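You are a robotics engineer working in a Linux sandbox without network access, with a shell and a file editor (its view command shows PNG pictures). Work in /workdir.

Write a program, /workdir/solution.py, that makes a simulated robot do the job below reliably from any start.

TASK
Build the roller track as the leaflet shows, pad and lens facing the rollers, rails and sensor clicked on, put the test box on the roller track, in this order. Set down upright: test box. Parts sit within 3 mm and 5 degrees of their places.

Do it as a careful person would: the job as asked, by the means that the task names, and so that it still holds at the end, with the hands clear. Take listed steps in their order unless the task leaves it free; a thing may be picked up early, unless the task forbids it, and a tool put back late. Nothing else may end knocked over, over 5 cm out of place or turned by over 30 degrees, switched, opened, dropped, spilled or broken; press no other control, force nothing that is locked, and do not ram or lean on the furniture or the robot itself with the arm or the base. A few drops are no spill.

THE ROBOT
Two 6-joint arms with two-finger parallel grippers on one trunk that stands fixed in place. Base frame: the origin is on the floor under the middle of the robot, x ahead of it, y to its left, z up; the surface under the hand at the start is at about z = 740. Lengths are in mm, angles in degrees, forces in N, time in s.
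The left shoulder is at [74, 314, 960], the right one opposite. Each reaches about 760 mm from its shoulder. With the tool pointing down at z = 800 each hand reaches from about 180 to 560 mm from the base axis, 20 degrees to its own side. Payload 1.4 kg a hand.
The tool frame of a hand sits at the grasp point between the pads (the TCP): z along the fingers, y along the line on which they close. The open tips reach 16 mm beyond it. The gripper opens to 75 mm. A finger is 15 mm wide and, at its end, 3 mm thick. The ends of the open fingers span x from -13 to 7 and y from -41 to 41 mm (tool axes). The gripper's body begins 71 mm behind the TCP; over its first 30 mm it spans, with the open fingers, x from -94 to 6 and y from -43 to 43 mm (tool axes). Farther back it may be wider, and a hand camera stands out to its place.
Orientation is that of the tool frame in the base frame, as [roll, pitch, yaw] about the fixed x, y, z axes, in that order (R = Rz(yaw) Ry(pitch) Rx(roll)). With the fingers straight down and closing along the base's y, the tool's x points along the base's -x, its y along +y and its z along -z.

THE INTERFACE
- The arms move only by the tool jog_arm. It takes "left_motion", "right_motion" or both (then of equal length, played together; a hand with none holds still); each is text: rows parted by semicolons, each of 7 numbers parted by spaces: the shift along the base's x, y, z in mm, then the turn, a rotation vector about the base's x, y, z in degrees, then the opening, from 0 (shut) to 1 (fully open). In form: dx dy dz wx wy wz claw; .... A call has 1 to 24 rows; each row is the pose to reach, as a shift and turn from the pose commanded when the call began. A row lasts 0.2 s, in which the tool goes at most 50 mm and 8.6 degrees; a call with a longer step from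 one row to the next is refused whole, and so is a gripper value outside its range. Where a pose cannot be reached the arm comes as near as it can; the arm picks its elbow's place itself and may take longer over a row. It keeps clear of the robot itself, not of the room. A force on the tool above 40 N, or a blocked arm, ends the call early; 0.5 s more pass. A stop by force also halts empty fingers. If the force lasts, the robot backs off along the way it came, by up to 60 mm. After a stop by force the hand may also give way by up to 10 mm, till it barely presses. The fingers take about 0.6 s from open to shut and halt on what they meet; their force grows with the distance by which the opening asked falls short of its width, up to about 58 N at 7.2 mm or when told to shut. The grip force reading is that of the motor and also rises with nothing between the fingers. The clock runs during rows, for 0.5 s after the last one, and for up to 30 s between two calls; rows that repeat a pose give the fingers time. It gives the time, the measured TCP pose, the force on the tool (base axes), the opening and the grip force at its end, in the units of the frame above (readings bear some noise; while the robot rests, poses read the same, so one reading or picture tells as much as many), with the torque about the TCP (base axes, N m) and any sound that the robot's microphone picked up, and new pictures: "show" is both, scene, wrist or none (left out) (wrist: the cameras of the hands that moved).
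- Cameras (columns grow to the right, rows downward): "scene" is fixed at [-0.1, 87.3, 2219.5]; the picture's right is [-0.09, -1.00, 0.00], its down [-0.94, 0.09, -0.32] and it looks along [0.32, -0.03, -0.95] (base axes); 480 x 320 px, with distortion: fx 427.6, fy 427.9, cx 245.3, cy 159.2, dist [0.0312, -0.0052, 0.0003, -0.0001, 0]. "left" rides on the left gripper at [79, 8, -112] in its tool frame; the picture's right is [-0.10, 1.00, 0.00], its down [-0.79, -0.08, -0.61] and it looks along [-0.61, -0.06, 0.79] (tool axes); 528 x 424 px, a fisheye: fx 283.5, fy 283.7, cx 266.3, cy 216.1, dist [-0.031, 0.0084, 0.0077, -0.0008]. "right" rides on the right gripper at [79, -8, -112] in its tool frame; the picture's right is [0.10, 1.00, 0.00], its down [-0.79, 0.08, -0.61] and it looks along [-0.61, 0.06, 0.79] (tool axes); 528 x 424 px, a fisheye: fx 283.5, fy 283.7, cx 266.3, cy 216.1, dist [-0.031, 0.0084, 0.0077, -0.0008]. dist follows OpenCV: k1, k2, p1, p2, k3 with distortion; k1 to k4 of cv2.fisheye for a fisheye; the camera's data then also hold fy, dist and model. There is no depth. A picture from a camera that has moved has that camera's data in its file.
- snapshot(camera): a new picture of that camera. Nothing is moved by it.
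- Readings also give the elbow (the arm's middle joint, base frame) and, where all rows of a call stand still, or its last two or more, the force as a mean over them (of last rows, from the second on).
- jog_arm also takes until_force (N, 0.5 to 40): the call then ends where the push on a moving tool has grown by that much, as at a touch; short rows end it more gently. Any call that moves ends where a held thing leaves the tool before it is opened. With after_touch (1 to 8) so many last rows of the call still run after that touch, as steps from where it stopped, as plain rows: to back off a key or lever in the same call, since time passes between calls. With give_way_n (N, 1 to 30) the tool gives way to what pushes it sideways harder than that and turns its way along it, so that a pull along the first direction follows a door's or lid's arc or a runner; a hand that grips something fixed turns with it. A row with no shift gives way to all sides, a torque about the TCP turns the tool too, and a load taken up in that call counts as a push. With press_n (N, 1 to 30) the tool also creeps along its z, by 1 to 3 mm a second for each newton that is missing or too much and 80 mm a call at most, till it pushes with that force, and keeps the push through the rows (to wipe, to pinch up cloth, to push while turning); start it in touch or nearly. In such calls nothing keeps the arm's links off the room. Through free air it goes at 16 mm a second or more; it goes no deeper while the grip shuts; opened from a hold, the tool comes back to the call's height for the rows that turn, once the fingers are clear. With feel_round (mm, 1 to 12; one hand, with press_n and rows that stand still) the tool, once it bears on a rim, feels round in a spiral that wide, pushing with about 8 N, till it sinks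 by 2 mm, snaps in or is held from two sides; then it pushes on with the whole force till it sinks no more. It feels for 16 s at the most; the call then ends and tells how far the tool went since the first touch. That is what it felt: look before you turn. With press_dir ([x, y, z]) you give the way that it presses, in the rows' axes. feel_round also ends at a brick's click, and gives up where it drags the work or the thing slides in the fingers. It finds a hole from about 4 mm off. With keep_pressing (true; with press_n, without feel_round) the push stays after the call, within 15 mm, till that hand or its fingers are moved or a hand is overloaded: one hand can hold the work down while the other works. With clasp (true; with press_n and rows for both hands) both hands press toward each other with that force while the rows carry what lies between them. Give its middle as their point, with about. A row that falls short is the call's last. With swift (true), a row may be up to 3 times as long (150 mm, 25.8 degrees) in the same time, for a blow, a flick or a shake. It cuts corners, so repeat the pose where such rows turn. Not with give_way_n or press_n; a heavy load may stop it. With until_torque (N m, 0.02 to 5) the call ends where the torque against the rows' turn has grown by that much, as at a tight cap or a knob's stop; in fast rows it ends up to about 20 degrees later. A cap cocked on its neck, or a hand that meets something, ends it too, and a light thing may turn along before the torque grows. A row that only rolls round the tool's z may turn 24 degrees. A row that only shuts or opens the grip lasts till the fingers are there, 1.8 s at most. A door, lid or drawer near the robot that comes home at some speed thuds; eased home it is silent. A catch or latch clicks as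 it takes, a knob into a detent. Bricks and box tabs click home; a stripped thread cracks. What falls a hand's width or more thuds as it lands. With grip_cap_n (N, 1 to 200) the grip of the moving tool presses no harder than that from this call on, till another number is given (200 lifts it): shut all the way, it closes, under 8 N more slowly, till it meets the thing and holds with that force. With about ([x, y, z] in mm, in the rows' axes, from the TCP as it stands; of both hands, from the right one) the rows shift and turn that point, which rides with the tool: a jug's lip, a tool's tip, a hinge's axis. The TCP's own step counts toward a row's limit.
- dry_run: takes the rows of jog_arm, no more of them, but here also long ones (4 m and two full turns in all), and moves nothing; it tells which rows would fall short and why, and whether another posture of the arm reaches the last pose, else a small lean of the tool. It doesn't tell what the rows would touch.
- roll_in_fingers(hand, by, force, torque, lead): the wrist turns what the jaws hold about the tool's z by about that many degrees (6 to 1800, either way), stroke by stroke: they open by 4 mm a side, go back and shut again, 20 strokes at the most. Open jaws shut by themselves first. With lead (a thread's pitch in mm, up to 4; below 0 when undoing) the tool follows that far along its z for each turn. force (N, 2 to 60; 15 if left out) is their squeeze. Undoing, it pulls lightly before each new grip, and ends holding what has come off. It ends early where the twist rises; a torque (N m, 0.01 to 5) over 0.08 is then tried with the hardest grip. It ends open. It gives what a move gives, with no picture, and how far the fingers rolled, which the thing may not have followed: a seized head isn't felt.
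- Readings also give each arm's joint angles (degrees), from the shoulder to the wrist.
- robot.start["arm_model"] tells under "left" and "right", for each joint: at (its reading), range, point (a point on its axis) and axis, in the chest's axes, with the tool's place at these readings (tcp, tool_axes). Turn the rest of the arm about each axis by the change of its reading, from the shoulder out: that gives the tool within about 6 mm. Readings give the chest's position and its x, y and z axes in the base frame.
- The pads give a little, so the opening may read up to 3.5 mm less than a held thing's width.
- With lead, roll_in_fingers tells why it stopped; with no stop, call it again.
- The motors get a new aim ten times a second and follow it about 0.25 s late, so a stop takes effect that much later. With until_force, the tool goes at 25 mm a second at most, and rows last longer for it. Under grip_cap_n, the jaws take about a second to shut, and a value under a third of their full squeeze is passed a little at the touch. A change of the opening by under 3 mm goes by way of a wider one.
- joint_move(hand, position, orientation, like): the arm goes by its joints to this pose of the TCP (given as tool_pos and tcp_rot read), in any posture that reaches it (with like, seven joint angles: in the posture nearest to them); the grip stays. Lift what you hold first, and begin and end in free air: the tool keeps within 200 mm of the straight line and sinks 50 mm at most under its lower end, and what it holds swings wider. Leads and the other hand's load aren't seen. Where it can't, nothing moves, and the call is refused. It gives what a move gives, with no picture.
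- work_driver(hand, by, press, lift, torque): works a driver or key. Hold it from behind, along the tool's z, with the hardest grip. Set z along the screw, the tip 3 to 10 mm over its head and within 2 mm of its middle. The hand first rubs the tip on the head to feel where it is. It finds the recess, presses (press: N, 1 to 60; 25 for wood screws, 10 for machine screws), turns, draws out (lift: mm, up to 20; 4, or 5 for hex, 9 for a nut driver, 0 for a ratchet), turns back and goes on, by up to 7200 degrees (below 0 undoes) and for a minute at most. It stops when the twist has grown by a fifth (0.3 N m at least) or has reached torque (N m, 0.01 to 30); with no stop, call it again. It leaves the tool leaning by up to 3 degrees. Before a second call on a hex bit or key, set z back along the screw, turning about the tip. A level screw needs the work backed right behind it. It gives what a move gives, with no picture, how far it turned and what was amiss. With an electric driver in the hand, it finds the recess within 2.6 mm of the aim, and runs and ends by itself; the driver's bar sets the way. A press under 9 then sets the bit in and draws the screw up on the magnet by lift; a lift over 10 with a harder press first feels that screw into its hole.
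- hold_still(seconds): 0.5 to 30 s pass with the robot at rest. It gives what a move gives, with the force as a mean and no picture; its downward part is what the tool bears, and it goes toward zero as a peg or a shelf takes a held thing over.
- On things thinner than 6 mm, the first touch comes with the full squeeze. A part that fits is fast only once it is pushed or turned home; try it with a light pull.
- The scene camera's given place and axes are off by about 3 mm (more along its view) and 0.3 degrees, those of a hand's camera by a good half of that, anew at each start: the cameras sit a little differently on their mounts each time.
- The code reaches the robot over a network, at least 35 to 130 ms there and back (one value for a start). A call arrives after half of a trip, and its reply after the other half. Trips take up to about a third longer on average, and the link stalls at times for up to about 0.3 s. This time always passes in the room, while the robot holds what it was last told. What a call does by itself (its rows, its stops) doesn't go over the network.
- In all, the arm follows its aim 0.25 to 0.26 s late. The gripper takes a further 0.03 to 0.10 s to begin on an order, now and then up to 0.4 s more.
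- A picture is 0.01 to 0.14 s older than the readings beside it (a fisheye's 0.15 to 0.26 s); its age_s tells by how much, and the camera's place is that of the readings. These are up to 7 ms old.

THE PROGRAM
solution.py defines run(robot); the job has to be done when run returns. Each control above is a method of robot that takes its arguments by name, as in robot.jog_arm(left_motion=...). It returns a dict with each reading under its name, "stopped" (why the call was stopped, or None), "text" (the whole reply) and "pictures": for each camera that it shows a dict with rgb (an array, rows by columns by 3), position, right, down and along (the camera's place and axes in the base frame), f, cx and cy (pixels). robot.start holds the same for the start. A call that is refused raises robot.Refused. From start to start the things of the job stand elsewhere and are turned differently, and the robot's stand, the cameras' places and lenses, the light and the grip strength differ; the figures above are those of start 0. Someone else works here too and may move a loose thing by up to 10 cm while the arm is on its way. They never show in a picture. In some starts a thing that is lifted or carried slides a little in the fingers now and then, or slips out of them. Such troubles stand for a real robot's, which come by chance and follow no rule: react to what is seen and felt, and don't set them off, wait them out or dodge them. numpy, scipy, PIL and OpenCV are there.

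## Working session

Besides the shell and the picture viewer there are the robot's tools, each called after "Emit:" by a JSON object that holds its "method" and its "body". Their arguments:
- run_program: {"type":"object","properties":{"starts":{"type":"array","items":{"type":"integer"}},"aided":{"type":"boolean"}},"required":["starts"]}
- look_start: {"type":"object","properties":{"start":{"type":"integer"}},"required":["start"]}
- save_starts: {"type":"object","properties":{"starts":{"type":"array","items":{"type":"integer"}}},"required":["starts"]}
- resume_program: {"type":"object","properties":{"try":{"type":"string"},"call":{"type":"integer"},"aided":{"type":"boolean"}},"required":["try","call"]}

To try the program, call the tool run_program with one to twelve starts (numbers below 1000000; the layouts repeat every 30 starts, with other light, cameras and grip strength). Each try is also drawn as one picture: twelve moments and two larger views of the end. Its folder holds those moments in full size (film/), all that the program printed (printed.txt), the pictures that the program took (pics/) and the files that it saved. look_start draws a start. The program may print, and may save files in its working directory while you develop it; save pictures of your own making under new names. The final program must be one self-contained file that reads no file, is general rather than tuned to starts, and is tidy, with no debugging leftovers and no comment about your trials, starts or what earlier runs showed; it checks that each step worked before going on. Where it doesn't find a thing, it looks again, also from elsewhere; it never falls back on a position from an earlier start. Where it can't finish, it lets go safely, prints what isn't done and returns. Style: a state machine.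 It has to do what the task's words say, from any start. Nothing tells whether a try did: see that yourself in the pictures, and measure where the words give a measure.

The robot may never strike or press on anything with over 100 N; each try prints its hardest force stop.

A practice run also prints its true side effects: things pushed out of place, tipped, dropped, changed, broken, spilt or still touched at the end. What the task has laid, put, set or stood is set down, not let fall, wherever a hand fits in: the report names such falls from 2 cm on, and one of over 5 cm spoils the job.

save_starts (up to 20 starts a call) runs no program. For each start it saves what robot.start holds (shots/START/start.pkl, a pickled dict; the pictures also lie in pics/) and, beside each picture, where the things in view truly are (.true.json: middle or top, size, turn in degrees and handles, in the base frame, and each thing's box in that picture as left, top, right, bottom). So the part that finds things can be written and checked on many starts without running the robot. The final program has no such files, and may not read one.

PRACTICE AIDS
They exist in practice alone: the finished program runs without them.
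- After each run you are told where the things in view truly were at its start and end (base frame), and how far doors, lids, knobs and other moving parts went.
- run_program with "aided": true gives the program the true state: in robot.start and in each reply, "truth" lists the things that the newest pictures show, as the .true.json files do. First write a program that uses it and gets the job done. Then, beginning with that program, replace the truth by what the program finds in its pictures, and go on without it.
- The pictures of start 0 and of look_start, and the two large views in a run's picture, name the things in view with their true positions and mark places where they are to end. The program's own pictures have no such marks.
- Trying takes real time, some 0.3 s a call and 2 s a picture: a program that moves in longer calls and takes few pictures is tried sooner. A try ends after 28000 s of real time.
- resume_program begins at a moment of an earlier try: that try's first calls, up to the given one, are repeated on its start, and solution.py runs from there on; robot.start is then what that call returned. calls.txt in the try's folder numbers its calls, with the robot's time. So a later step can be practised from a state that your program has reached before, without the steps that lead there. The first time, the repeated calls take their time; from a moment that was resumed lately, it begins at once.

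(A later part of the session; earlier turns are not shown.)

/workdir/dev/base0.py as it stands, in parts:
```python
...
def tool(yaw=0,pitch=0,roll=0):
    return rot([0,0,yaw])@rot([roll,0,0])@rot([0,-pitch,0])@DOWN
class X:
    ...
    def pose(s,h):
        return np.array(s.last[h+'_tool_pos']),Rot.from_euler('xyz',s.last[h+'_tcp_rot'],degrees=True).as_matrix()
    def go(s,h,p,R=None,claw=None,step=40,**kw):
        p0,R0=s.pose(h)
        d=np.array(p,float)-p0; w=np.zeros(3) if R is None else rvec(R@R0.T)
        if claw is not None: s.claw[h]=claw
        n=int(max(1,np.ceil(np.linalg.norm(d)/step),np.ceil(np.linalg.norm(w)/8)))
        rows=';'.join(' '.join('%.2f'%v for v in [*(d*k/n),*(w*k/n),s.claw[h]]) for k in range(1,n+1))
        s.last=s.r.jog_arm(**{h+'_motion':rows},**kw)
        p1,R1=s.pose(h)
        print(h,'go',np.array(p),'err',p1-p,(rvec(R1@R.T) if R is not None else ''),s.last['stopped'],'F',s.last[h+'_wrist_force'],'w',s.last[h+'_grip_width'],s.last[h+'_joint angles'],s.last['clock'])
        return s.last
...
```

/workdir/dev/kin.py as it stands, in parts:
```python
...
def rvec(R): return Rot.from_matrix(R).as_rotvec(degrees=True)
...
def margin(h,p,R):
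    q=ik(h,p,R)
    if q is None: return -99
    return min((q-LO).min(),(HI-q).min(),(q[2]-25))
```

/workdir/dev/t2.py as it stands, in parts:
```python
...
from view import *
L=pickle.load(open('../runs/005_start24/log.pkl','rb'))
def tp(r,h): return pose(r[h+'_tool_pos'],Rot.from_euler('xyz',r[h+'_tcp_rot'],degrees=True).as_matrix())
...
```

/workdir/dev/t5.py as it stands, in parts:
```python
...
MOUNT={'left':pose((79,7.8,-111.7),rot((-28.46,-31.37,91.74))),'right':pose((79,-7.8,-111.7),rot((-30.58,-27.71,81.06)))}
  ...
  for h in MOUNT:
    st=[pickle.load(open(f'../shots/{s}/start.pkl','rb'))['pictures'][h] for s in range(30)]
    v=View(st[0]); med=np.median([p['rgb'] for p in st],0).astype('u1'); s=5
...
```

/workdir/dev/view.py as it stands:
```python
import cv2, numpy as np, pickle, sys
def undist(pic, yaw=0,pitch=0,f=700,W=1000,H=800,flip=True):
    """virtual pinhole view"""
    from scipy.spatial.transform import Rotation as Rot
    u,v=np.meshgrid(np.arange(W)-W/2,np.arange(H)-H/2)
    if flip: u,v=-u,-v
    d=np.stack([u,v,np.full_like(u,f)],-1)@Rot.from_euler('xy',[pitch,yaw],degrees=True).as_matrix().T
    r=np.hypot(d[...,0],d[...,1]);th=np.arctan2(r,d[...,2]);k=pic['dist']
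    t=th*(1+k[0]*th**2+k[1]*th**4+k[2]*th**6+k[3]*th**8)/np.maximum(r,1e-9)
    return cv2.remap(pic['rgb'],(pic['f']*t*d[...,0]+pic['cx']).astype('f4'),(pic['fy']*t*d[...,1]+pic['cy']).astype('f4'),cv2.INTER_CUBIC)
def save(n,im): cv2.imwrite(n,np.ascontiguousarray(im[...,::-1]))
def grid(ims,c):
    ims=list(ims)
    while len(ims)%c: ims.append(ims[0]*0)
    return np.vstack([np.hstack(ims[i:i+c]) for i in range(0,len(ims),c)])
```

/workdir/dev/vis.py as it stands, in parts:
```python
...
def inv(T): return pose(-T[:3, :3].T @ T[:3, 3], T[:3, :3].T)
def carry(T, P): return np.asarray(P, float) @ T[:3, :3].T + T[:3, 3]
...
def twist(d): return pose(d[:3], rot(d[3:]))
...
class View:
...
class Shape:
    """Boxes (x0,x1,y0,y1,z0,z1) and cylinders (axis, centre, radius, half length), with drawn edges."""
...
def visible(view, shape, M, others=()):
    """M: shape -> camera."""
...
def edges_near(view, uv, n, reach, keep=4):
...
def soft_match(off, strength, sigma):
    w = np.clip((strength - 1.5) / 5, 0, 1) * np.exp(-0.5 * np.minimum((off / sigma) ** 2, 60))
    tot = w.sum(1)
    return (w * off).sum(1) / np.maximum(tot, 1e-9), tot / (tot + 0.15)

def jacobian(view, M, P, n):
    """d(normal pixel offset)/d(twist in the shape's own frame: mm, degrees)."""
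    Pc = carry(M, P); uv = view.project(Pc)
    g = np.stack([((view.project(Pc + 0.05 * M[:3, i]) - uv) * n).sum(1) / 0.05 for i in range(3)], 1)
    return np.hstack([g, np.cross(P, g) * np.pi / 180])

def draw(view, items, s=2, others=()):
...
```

View /tmp/a.png

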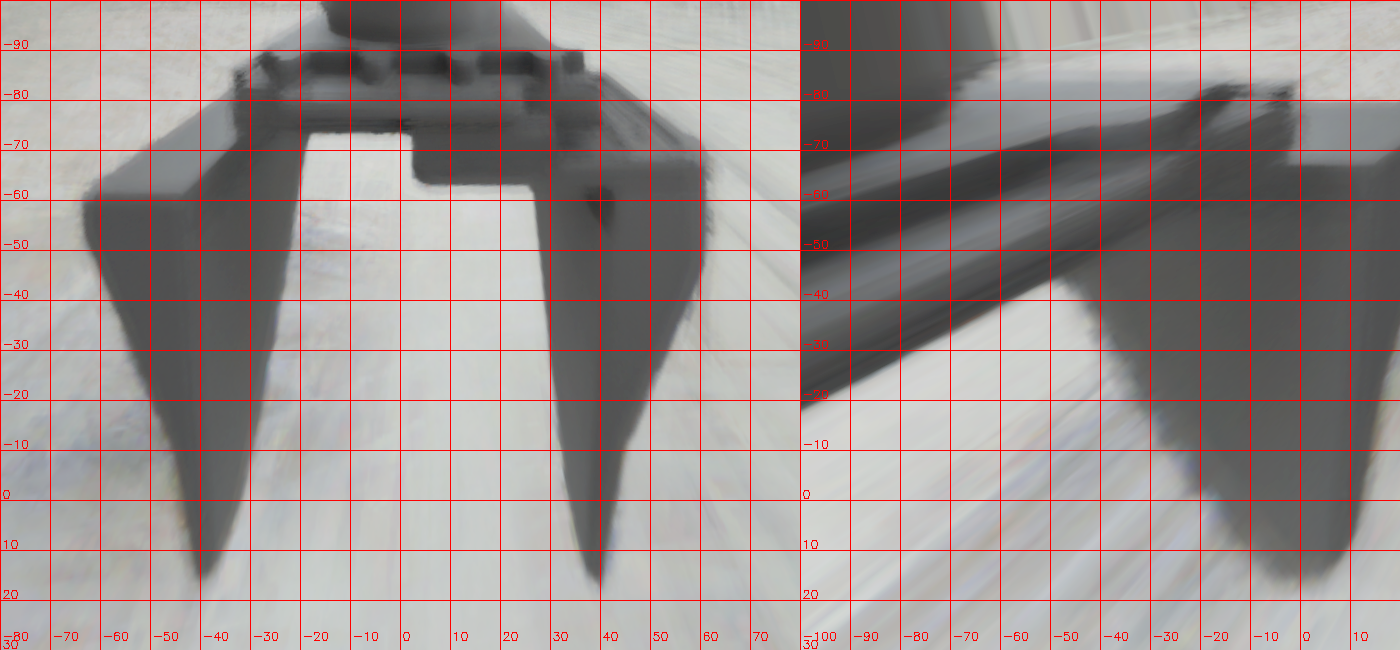

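```bash
cd /workdir/dev; cat > t6.py <<'EOF'
from t5 import *
np.set_printoptions(precision=2,suppress=True,linewidth=200)
Z=np.array([14,8,0,-10,-22,-34,-46.]); par=np.array([3,4.5,6,7.5,12.3,18,23, -7,-12,-18,-25,-33,-41,-48, 16, 6,0.03])
def fing(p,w,counts=None):
    Ls=[]
    for s in (1,-1):
        o=[(p[15],s*(w/2+t),z) for t,z in zip(p[:7],Z)];b=[(x,s*(w/2+p[16]*(16-z)),z) for x,z in zip(p[7:14],Z)]
        Ls+=list(zip(o,o[1:]))+list(zip(b[:-1],b[1:-1]))+[[(3,s*(w/2+.5),p[14]),(3,s*(w/2+2),p[14])]]*4
    return Shape(lines=Ls,step=1.5,counts=counts)
V=[]
for s in range(30):
    r=pickle.load(open(f'../shots/{s}/start.pkl','rb'))
    for h in MOUNT: V.append([(s,h),View(r['pictures'][h]),r[h+'_grip_width']])
for l in pickle.load(open('../runs/005_start24/log.pkl','rb'))[6:12]: V.append([(24,l[1]),View(l[2]['pictures'][l[1]]),l[3][l[1]+'_grip_width']]);print(V[-1][2],end=' ')
keys=sorted({v[0] for v in V}); E=np.zeros((len(keys),6)); n=len(par)
pri=np.array([1/1.7**2]*3+[1/.17**2]*3)*10
for sigma in [4,4,3,3,2,2,1.5,1.5,1,1,.7,.7,.7]:
    H=np.eye(n+6*len(keys))*1e-2;g=np.zeros(len(H));ws=[]
    for k,v,w in V:
        j=keys.index(k);S=fing(par,w);M=twist(E[j])@inv(MOUNT[k[1]])
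        idx,P,uv,nn=visible(v,S,M);off,st=edges_near(v,uv,nn,int(2.5*sigma+1.5));r,ww=soft_match(off,st-3,sigma)
        J=jacobian(v,M,P,nn)
        Jp=np.stack([(((fing(par+.01*np.eye(n)[a],w,S.counts).P[idx]-P)/.01)*J[:,:3]).sum(1) for a in range(n)],1)
        A=np.hstack([Jp,jacobian(v,np.eye(4),carry(M,P),nn)]);ii=np.r_[np.arange(n),n+6*j+np.arange(6)]
        H[np.ix_(ii,ii)]+=(A.T*ww)@A;g[ii]+=A.T@(ww*r);ws.append(ww.mean())
    H[n:,n:]+=np.diag(np.tile(pri,len(keys)));g[n:]-=(E*pri).ravel();H[15,15]+=100
    d=np.linalg.solve(H,g);par=par+d[:n];E+=d[n:].reshape(-1,6)
print(par);print(np.array(ws));print(E.mean(0),E.std(0),np.abs(E).max(0))
save('/tmp/a.png',grid([draw(v,[(fing(par,w),twist(E[keys.index(k)])@inv(MOUNT[k[1]]))],2)[::-1,::-1][200:540,180:900] for k,v,w in (V[0],V[9],V[-1],V[-2])],2))
EOF
OMP_NUM_THREADS=1 python3 t6.py
```

```text
74.9 75.1 55.8 56.1 37.8 38.0 [  3.12   4.15   5.58   7.26  12.06  17.11  22.11  -6.08 -13.16 -21.08 -29.12 -39.07 -49.06 -48.    21.29   6.5    0.04]
[0.79 0.83 0.74 0.82 0.79 0.83 0.79 0.83 0.75 0.84 0.78 0.85 0.81 0.78 0.76 0.84 0.81 0.85 0.81 0.82 0.77 0.79 0.77 0.83 0.78 0.85 0.74 0.82 0.79 0.83 0.8  0.84 0.72 0.85 0.77 0.82 0.77 0.82 0.76
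 0.82 0.81 0.83 0.81 0.83 0.73 0.84 0.76 0.83 0.79 0.84 0.83 0.83 0.77 0.85 0.83 0.85 0.76 0.81 0.77 0.82 0.84 0.84 0.84 0.85 0.82 0.83]
[-0.35  0.03 -0.04 -0.   -0.02 -0.01] [0.95 1.02 1.48 0.02 0.02 0.02] [2.56 2.62 2.96 0.06 0.09 0.06]
```

View /tmp/a.png

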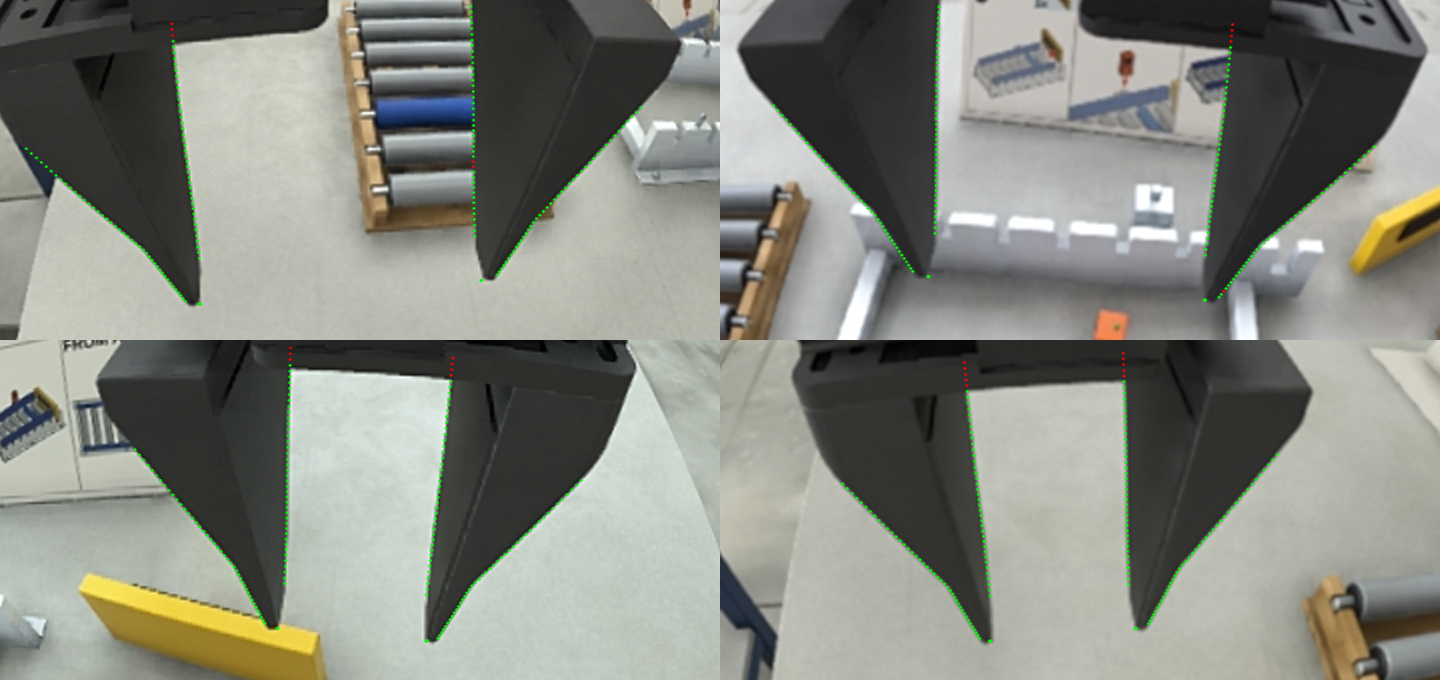

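```bash
cd /workdir/dev
cat > e4.py <<'EOF'
def run(robot):
    x=X(robot); out=open('o.txt','w')
    x.go('left',[150,530,1000],tool(60))
    x.go('right',[330,-150,960],tool(0)); x.go('right',[330,-150,960],tool(0))
    p0,R0=x.pose('right')
    first=True
    for y in (-20,-150,-300,-450):
      for yaw,pit in ((0,0),(0,-15),(90,0),(-70,0)):
        for z in (765,850):
            R=tool(yaw,pit); w=rvec(R@R0.T)
            xs=[330]+list(range(290,100,-10))
            rows=';'.join(' '.join('%.1f'%v for v in [*(np.array([xx,y,z])-p0),*w,.5]) for xx in xs)
            r=robot.dry_run(right_motion=rows)
            if first: print({k:v for k,v in r.items()},file=out); first=False
            print(y,yaw,pit,z,[xx for xx in xs if margin('right',[xx,y,z],R)<0][:1],r['text'][:330].replace('\n',' '),file=out)
    def j(d,n=1,claw=0,**kw):
        r=robot.jog_arm(right_motion=';'.join('%f %f %f 0 0 0 %f'%(*(np.array(d)*k/n),claw) for k in range(1,n+1)),**kw);x.last=r
        print(d,kw,r['right_tool_pos'],r['right_tcp_rot'],r['right_wrist_force'],r['stopped'],r['clock'],[k for k in r if k not in robot.start],file=out); return r
    x.go('right',[400,-91,850],tool(0),0);x.go('right',[400,-91,780],tool(0),0)
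    j((0,0,0));j((0,0,-15),3)
    for k in range(6): j((0,0,-4));
    j((0,0,0),3); j((0,0,39),3);j((0,0,0))
    print(j((0,0,-45),10,until_force=10)['text'],file=out); j((0,0,0),2); j((0,0,10)); j((0,0,10));j((0,0,-12))
    print(j((0,0,0),12,press_n=20,press_dir=[0,0,-1])['text'],file=out);j((0,0,0),2);j((0,0,10)); j((0,0,10));j((0,0,10))
    r=robot.joint_move(hand='right',position=[400,-91,900],orientation=[180,0,180]);print(r['right_tool_pos'],r['right_tcp_rot'],r['clock'],file=out)
    j((0,0,0),3)
    print('\n'*3000)
EOF
cat kin.py base0.py e4.py > ../solution.py
```

```text
(no output)
```

Emit:
{"method": "run_program", "body": {"starts": [24]}}

```text
start 24: the program ran to its end; ended at 37 s after 60 calls; force stops 0; side effects: none; picture: runs/006_start24/film.png
truly, at the start (base frame, mm): track roller middle [205.0, 213.0, 766.0], turned 178.0 degrees; track roller middle [247.0, 212.0, 766.0], turned 178.0 degrees; track roller middle [331.0, 209.0, 766.0], turned 178.0 degrees; track roller middle [373.0, 208.0, 766.0], turned 178.0 degrees; track roller middle [415.0, 207.0, 766.0], turned 178.0 degrees; brake roller middle [289.0, 210.0, 766.0], turned 178.0 degrees; track roller middle [457.0, 205.0, 766.0], turned 178.0 degrees; end stop middle [476.0, -414.0, 771.0], turned 168.0 degrees; guide rail middle [378.0, 82.0, 753.0], turned -171.0 degrees; guide rail middle [266.0, -192.0, 753.0], turned -91.0 degrees; photo sensor middle [205.0, -204.0, 765.0], turned -105.0 degrees; test box middle [321.0, -419.0, 775.0], turned 92.0 degrees; roller track top [405.0, -91.0, 796.0], turned -90.0 degrees; roller cradle middle [330.0, 209.0, 754.0], turned -92.0 degrees; leaflet middle [696.0, -161.0, 873.0], turned -86.0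 degrees
truly, at the end (base frame, mm): track roller middle [205.0, 213.0, 766.0], turned 178.0 degrees; track roller middle [247.0, 212.0, 766.0], turned 178.0 degrees; track roller middle [331.0, 209.0, 766.0], turned 178.0 degrees; track roller middle [373.0, 208.0, 766.0], turned 178.0 degrees; track roller middle [415.0, 207.0, 766.0], turned 178.0 degrees; brake roller middle [289.0, 210.0, 766.0], turned 178.0 degrees; track roller middle [457.0, 205.0, 766.0], turned 178.0 degrees; end stop middle [476.0, -414.0, 771.0], turned 168.0 degrees; guide rail middle [378.0, 82.0, 753.0], turned -171.0 degrees; guide rail middle [266.0, -192.0, 753.0], turned -91.0 degrees; photo sensor middle [205.0, -204.0, 765.0], turned -105.0 degrees; test box middle [321.0, -419.0, 775.0], turned 92.0 degrees; roller track top [405.0, -91.0, 796.0], turned -90.0 degrees; leaflet middle [696.0, -161.0, 873.0], turned -86.0 degrees; roller cradle middle [330.0, 209.0, 754.0], turned -92.0 degrees
```

```bash
cd /workdir; cut -c1-260 runs/006*/o.txt | grep -v -E "^(left|chest|right_(elbow|joint|grip))"
```

```text
{'stopped': None, 'text': "right hand would fall short: row 15, 16, 17, 18, 19, 20 (row 15: the arm would meet the robot's body; short by 10.0 mm and 0.0 degrees; no clear posture reaches the last pose from here)", 'right hand would fall short': "row 15, 16, 1
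-20 0 0 765 [] right hand would fall short: row 15, 16, 17, 18, 19, 20 (row 15: the arm would meet the robot's body; short by 10.0 mm and 0.0 degrees; no clear posture reaches the last pose from here)
-20 0 0 850 [] right hand would fall short: row 15, 16, 17, 18, 19, 20 (row 15: the arm would meet the robot's body; short by 10.0 mm and 0.0 degrees; no clear posture reaches the last pose from here)
-20 0 -15 765 [] right hand would fall short: row 16, 17, 18, 19, 20 (row 16: the arm would meet the robot's body; short by 13.0 mm and 0.0 degrees; no clear posture reaches the last pose from here)
-20 0 -15 850 [] right hand would fall short: row 14, 15, 16, 17, 18, 19, 20 (row 14: the arm would meet the robot's body; short by 4.0 mm and 0.0 degrees; no clear posture reaches the last pose from here)
-20 90 0 765 [] right hand would fall short: row 9, 10, 11, 12, 13, 14, 15, 16, 17, 18, 19, 20 (row 9: the arm would meet the robot's body; short by 6.0 mm and 0.0 degrees; no clear posture reaches the last pose from here)
-20 90 0 850 [] right hand would fall short: row 11, 12, 13, 14, 15, 16, 17, 18, 19, 20 (row 11: the arm would meet the robot's body; short by 9.0 mm and 0.0 degrees; no clear posture reaches the last pose from here)
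-20 -70 0 765 [250] right hand would fall short: row 6, 7, 8, 9, 10, 11, 12, 13, 14, 15, 16, 17, 18, 19, 20 (row 6: joint 6 at its end (1 is at the shoulder); short by 10.0 mm and 0.0 degrees; no clear posture reaches the last pose from here)
-20 -70 0 850 [250] right hand would fall short: row 6, 7, 8, 9, 10, 11, 12, 13, 14, 15, 16, 17, 18, 19, 20 (row 6: joint 6 at its end (1 is at the shoulder); short by 10.0 mm and 0.0 degrees; no clear posture reaches the last pose from here)
-150 0 0 765 [] right hand would fall short: row 15, 16, 17, 18, 19, 20 (row 15: the arm would meet the robot's body; short by 10.0 mm and 0.0 degrees; no clear posture reaches the last pose from here)
-150 0 0 850 [] right hand would fall short: row 15, 16, 17, 18, 19, 20 (row 15: the arm would meet the robot's body; short by 10.0 mm and 0.0 degrees; no clear posture reaches the last pose from here)
-150 0 -15 765 [] right hand would fall short: row 16, 17, 18, 19, 20 (row 16: the arm would meet the robot's body; short by 13.0 mm and 0.0 degrees; no clear posture reaches the last pose from here)
-150 0 -15 850 [] right hand would fall short: row 14, 15, 16, 17, 18, 19, 20 (row 14: the arm would meet the robot's body; short by 5.0 mm and 0.0 degrees; no clear posture reaches the last pose from here)
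-150 90 0 765 [] right hand would fall short: row 9, 10, 11, 12, 13, 14, 15, 16, 17, 18, 19, 20 (row 9: the arm would meet the robot's body; short by 6.0 mm and 0.0 degrees; no clear posture reaches the last pose from here)
-150 90 0 850 [] right hand would fall short: row 11, 12, 13, 14, 15, 16, 17, 18, 19, 20 (row 11: the arm would meet the robot's body; short by 9.0 mm and 0.0 degrees; no clear posture reaches the last pose from here)
-150 -70 0 765 [140] right hand would fall short: row 9, 10, 11, 12, 13, 14, 15, 16, 17, 18, 19, 20 (row 9: the arm would meet the robot's body; short by 4.0 mm and 0.0 degrees; no clear posture reaches the last pose from here)
-150 -70 0 850 [140] right hand would fall short: row 11, 12, 13, 14, 15, 16, 17, 18, 19, 20 (row 11: the arm would meet the robot's body; short by 8.0 mm and 0.0 degrees; no clear posture reaches the last pose from here)
-300 0 0 765 [] right hand would fall short: row 11, 12, 13, 14, 15, 16, 17, 18, 19, 20 (row 11: the arm would meet the robot's body; short by 6.0 mm and 0.0 degrees; no clear posture reaches the last pose from here)
-300 0 0 850 [] right hand would fall short: row 9, 10, 11, 12, 13, 14, 15, 16, 17, 18, 19, 20 (row 9: the arm would meet the robot's body; short by 7.0 mm and 0.0 degrees; no clear posture reaches the last pose from here)
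-300 0 -15 765 [] right hand would fall short: row 16, 17, 18, 19, 20 (row 16: the arm would meet the robot's body; short by 13.0 mm and 0.0 degrees; no clear posture reaches the last pose from here)
-300 0 -15 850 [] right hand would fall short: row 12, 13, 14, 15, 16, 17, 18, 19, 20 (row 12: the arm would meet the robot's body; short by 6.0 mm and 0.0 degrees; no clear posture reaches the last pose from here)
-300 90 0 765 [140] right hand would fall short: row 9, 10, 11, 12, 13, 14, 15, 16, 17, 18, 19, 20 (row 9: the arm would meet the robot's body; short by 6.0 mm and 0.0 degrees; no clear posture reaches the last pose from here)
-300 90 0 850 [] right hand would fall short: row 11, 12, 13, 14, 15, 16, 17, 18, 19, 20 (row 11: the arm would meet the robot's body; short by 9.0 mm and 0.0 degrees; no clear posture reaches the last pose from here)
-300 -70 0 765 [120] right hand would fall short: row 9, 10, 11, 12, 13, 14, 15, 16, 17, 18, 19, 20 (row 9: the arm would meet the robot's body; short by 4.0 mm and 0.0 degrees; no clear posture reaches the last pose from here)
-300 -70 0 850 [] right hand would fall short: row 11, 12, 13, 14, 15, 16, 17, 18, 19, 20 (row 11: the arm would meet the robot's body; short by 8.0 mm and 0.0 degrees; no clear posture reaches the last pose from here)
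-450 0 0 765 [] right hand would fall short: row 15, 16, 17, 18, 19, 20 (row 15: the arm would meet the robot's body; short by 11.0 mm and 0.0 degrees; no clear posture reaches the last pose from here)
-450 0 0 850 [] right hand would fall short: row 15, 16, 17, 18, 19, 20 (row 15: the arm would meet the robot's body; short by 11.0 mm and 0.0 degrees; no clear posture reaches the last pose from here)
-450 0 -15 765 [] right hand would fall short: row 16, 17, 18, 19, 20 (row 16: the arm would meet the robot's body; short by 12.0 mm and 0.0 degrees; no clear posture reaches the last pose from here)
-450 0 -15 850 [] right hand would fall short: row 14, 15, 16, 17, 18, 19, 20 (row 14: the arm would meet the robot's body; short by 4.0 mm and 0.0 degrees; no clear posture reaches the last pose from here)
-450 90 0 765 [250] right hand would fall short: row 7, 8, 9, 10, 11, 12, 13, 14, 15, 16, 17, 18, 19, 20 (row 7: joint 6 at its end (1 is at the shoulder); short by 11.0 mm and 0.0 degrees; no clear posture reaches the last pose from here)
-450 90 0 850 [250] right hand would fall short: row 7, 8, 9, 10, 11, 12, 13, 14, 15, 16, 17, 18, 19, 20 (row 7: joint 6 at its end (1 is at the shoulder); short by 11.0 mm and 0.0 degrees; no clear posture reaches the last pose from here)
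-450 -70 0 765 [] right hand would fall short: row 17, 18, 19, 20 (row 17: the arm would meet the robot's body; short by 4.0 mm and 0.0 degrees; no clear posture reaches the last pose from here; it does with the tool turned by [14.0, 5.0, 0.0] degrees about th
-450 -70 0 850 [] right hand would fall short: row 19, 20 (row 19: the arm would meet the robot's body; short by 11.0 mm and 0.0 degrees; no clear posture reaches the last pose from here)
(0, 0, 0) {} [403.1, -89.4, 783.0] [179.8, 0.5, 179.9] [-0.1, 0.0, 0.4] None 12.2 ['left_mean force', 'right_mean force', "right joints allow a turn about the tool's z of"]
(0, 0, -15) {} [403.3, -88.8, 767.8] [179.8, 0.5, 179.9] [1.0, 0.2, 0.2] None 13.4 ["right joints allow a turn about the tool's z of"]
(0, 0, -4) {} [403.0, -89.0, 762.8] [179.9, 0.4, 179.9] [0.5, 0.1, 0.0] None 14.3 ["right joints allow a turn about the tool's z of"]
(0, 0, -4) {} [402.3, -89.4, 760.3] [179.9, 0.4, 179.9] [-0.2, -1.4, 1.2] None 15.1 ["right joints allow a turn about the tool's z of"]
(0, 0, -4) {} [402.4, -88.9, 760.0] [179.8, 0.5, 179.9] [2.0, -0.2, 3.5] None 15.9 ["right joints allow a turn about the tool's z of"]
(0, 0, -4) {} [402.8, -89.4, 759.6] [179.9, 0.4, 179.9] [-2.9, -2.5, 4.7] None 16.8 ["right joints allow a turn about the tool's z of"]
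(0, 0, -4) {} [402.6, -89.0, 759.2] [179.9, 0.4, 179.9] [-3.7, -3.0, 6.2] None 17.6 ["right joints allow a turn about the tool's z of"]
(0, 0, -4) {} [402.8, -89.2, 759.0] [179.9, 0.4, 179.9] [-5.0, -3.9, 8.6] None 18.4 ["right joints allow a turn about the tool's z of"]
(0, 0, 0) {} [402.8, -89.2, 759.0] [179.9, 0.4, 179.9] [-3.4, -2.3, 7.5] None 19.6 ['left_mean force', 'right_mean force', "right joints allow a turn about the tool's z of"]
(0, 0, 39) {} [397.6, -91.4, 775.0] [-179.6, -0.5, 179.9] [-0.2, 0.0, -0.7] None 20.9 ["right joints allow a turn about the tool's z of"]
(0, 0, 0) {} [399.4, -90.5, 776.0] [-179.7, -0.3, 179.9] [0.1, -0.4, -0.3] None 21.7 ['left_mean force', 'right_mean force', "right joints allow a turn about the tool's z of"]
(0, 0, -45) {'until_force': 10} [402.3, -89.0, 760.6] [179.9, 0.2, 179.8] [0.1, 0.0, 0.8] stopped in row 10 (right hand): the force on the tool changed by as much as was asked; the commanded pose now lies on the row's line, as far along as the tool got 24.4 ["
clock: 24.4
right_tool_pos: [402.3, -89.0, 760.6]
right_tcp_rot: [179.9, 0.2, 179.8]
right_wrist_force: [0.1, 0.0, 0.8]
right_wrist_torque: [-0.02, 0.05, 0.01]
right joints allow a turn about the tool's z of: [90.0, -150.0]
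stopped in row 10 (right hand): the force on the tool changed by as much as was asked; the commanded pose now lies on the row's line, as far along as the tool got
(0, 0, 0) {} [402.3, -88.9, 760.6] [179.9, 0.2, 179.9] [1.2, 0.8, 0.8] None 25.4 ['left_mean force', 'right_mean force', "right joints allow a turn about the tool's z of"]
(0, 0, 10) {} [400.6, -90.1, 766.1] [-179.9, 0.0, 179.9] [1.6, 0.9, -0.9] None 26.2 ["right joints allow a turn about the tool's z of"]
(0, 0, 10) {} [399.8, -90.2, 776.1] [-179.9, -0.1, 179.9] [0.2, -0.6, -1.7] None 27.0 ["right joints allow a turn about the tool's z of"]
(0, 0, -12) {} [403.9, -88.3, 771.6] [179.7, 0.7, 179.8] [-0.6, -1.0, 1.0] None 27.8 ["right joints allow a turn about the tool's z of"]
(0, 0, 0) {'press_n': 20, 'press_dir': [0, 0, -1]} [403.2, -88.3, 757.4] [179.8, 0.5, 179.8] [-8.2, -4.9, 18.4] None 30.9 ['left_mean force', 'right_mean force', "right joints allow a turn about the tool's z of"]
clock: 30.9
right_tool_pos: [403.2, -88.3, 757.4]
right_tcp_rot: [179.8, 0.5, 179.8]
right_wrist_force: [-8.2, -4.9, 18.4]
right_mean force: [-4.41, -2.82, 11.64]
right_wrist_torque: [0.38, -1.32, -0.15]
right joints allow a turn about the tool's z of: [90.0, -150.0]
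(0, 0, 0) {} [403.3, -88.3, 757.4] [179.8, 0.5, 179.8] [-7.1, -3.5, 17.1] None 31.9 ['left_mean force', 'right_mean force', "right joints allow a turn about the tool's z of"]
(0, 0, 10) {} [403.2, -88.3, 758.1] [179.8, 0.5, 179.8] [-4.2, -2.4, 13.9] None 32.7 ["right joints allow a turn about the tool's z of"]
(0, 0, 10) {} [403.3, -88.2, 759.1] [179.8, 0.5, 179.9] [-0.8, -1.4, 9.6] None 33.5 ["right joints allow a turn about the tool's z of"]
(0, 0, 10) {} [403.0, -88.0, 759.9] [179.8, 0.5, 179.9] [-1.5, -0.6, 5.2] None 34.4 ["right joints allow a turn about the tool's z of"]
[402.7, -90.3, 904.1] [179.4, 1.2, 179.8] 35.4
(0, 0, 0) {} [401.7, -90.2, 904.2] [179.5, 1.0, 179.9] [-1.5, -0.7, -0.5] None 36.6 ['left_mean force', 'right_mean force', "right joints allow a turn about the tool's z of"]
```

```bash
cd /workdir; ls; ls dev runs; cat dev/kin.py
```

```text
dev
pics
runs
shots
solution.py
start0
dev:
all.pkl
base0.py
e1.py
e2.py
e3.py
e4.py
fitall.py
fitframe.py
frame.pkl
kin.py
kin0.py
leaf.pkl
t1.py
t2.py
t3.py
t4.py
t5.py
t6.py
view.py
vis.py

runs:
003_start24
004_start24
005_start24
006_start24
import numpy as np
from scipy.spatial.transform import Rotation as Rot
def rot(v): return Rot.from_rotvec(np.asarray(v,float),degrees=True).as_matrix()
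def rvec(R): return Rot.from_matrix(R).as_rotvec(degrees=True)
DOWN=np.diag([-1.,1.,-1.])
LO=np.array([-148,-88,2,-88,2,-118.]);HI=np.array([173,118,175,88,178,118.])
def fk(h,q):
    s=1 if h=='left' else -1
    q=np.asarray(q,float)
    R=rot([0,0,-s*q[0]]);p=np.array([60,300*s,960.])+R@[20,0,0]
    R=R@rot([0,q[1],0]);p=p+R@[0,0,264]
    R=R@rot([0,q[2]-90,0]);p=p+R@[245,0,60]
    R=R@rot([0,q[3]-90,0]);p=p+R@[0,0,-74]
    R=R@rot([s*(q[4]-90),0,0])@rot([0,0,s*q[5]])
    return p+R@[-44,0,-166.3],R@DOWN
def ik(h,p,R):
    s=1 if h=='left' else -1
    W=np.asarray(p,float)-R@[44,0,166.3]-[60,300*s,960]
    az=np.arctan2(W[1],W[0]);r=np.hypot(W[0],W[1])-20
    M=rot([0,0,-np.degrees(az)])@R@DOWN
    a,b,c=Rot.from_matrix(M).as_euler('YXZ',degrees=True)
    x=r+74*np.sin(np.radians(a));z=W[2]+74*np.cos(np.radians(a))
    d=np.hypot(x,z);l1=264;l2=np.hypot(245,60)
    if d>l1+l2: return None
    e=np.degrees(np.arccos((d*d-l1*l1-l2*l2)/(2*l1*l2)))
    q2=np.degrees(np.arctan2(x,z)-np.arccos((d*d+l1*l1-l2*l2)/(2*d*l1)))
    q3=e+np.degrees(np.arctan2(60,245))
    return np.array([-s*np.degrees(az),q2,q3,a-q2-q3+180,90+s*b,s*c])
def margin(h,p,R):
    q=ik(h,p,R)
    if q is None: return -99
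    return min((q-LO).min(),(HI-q).min(),(q[2]-25))
```

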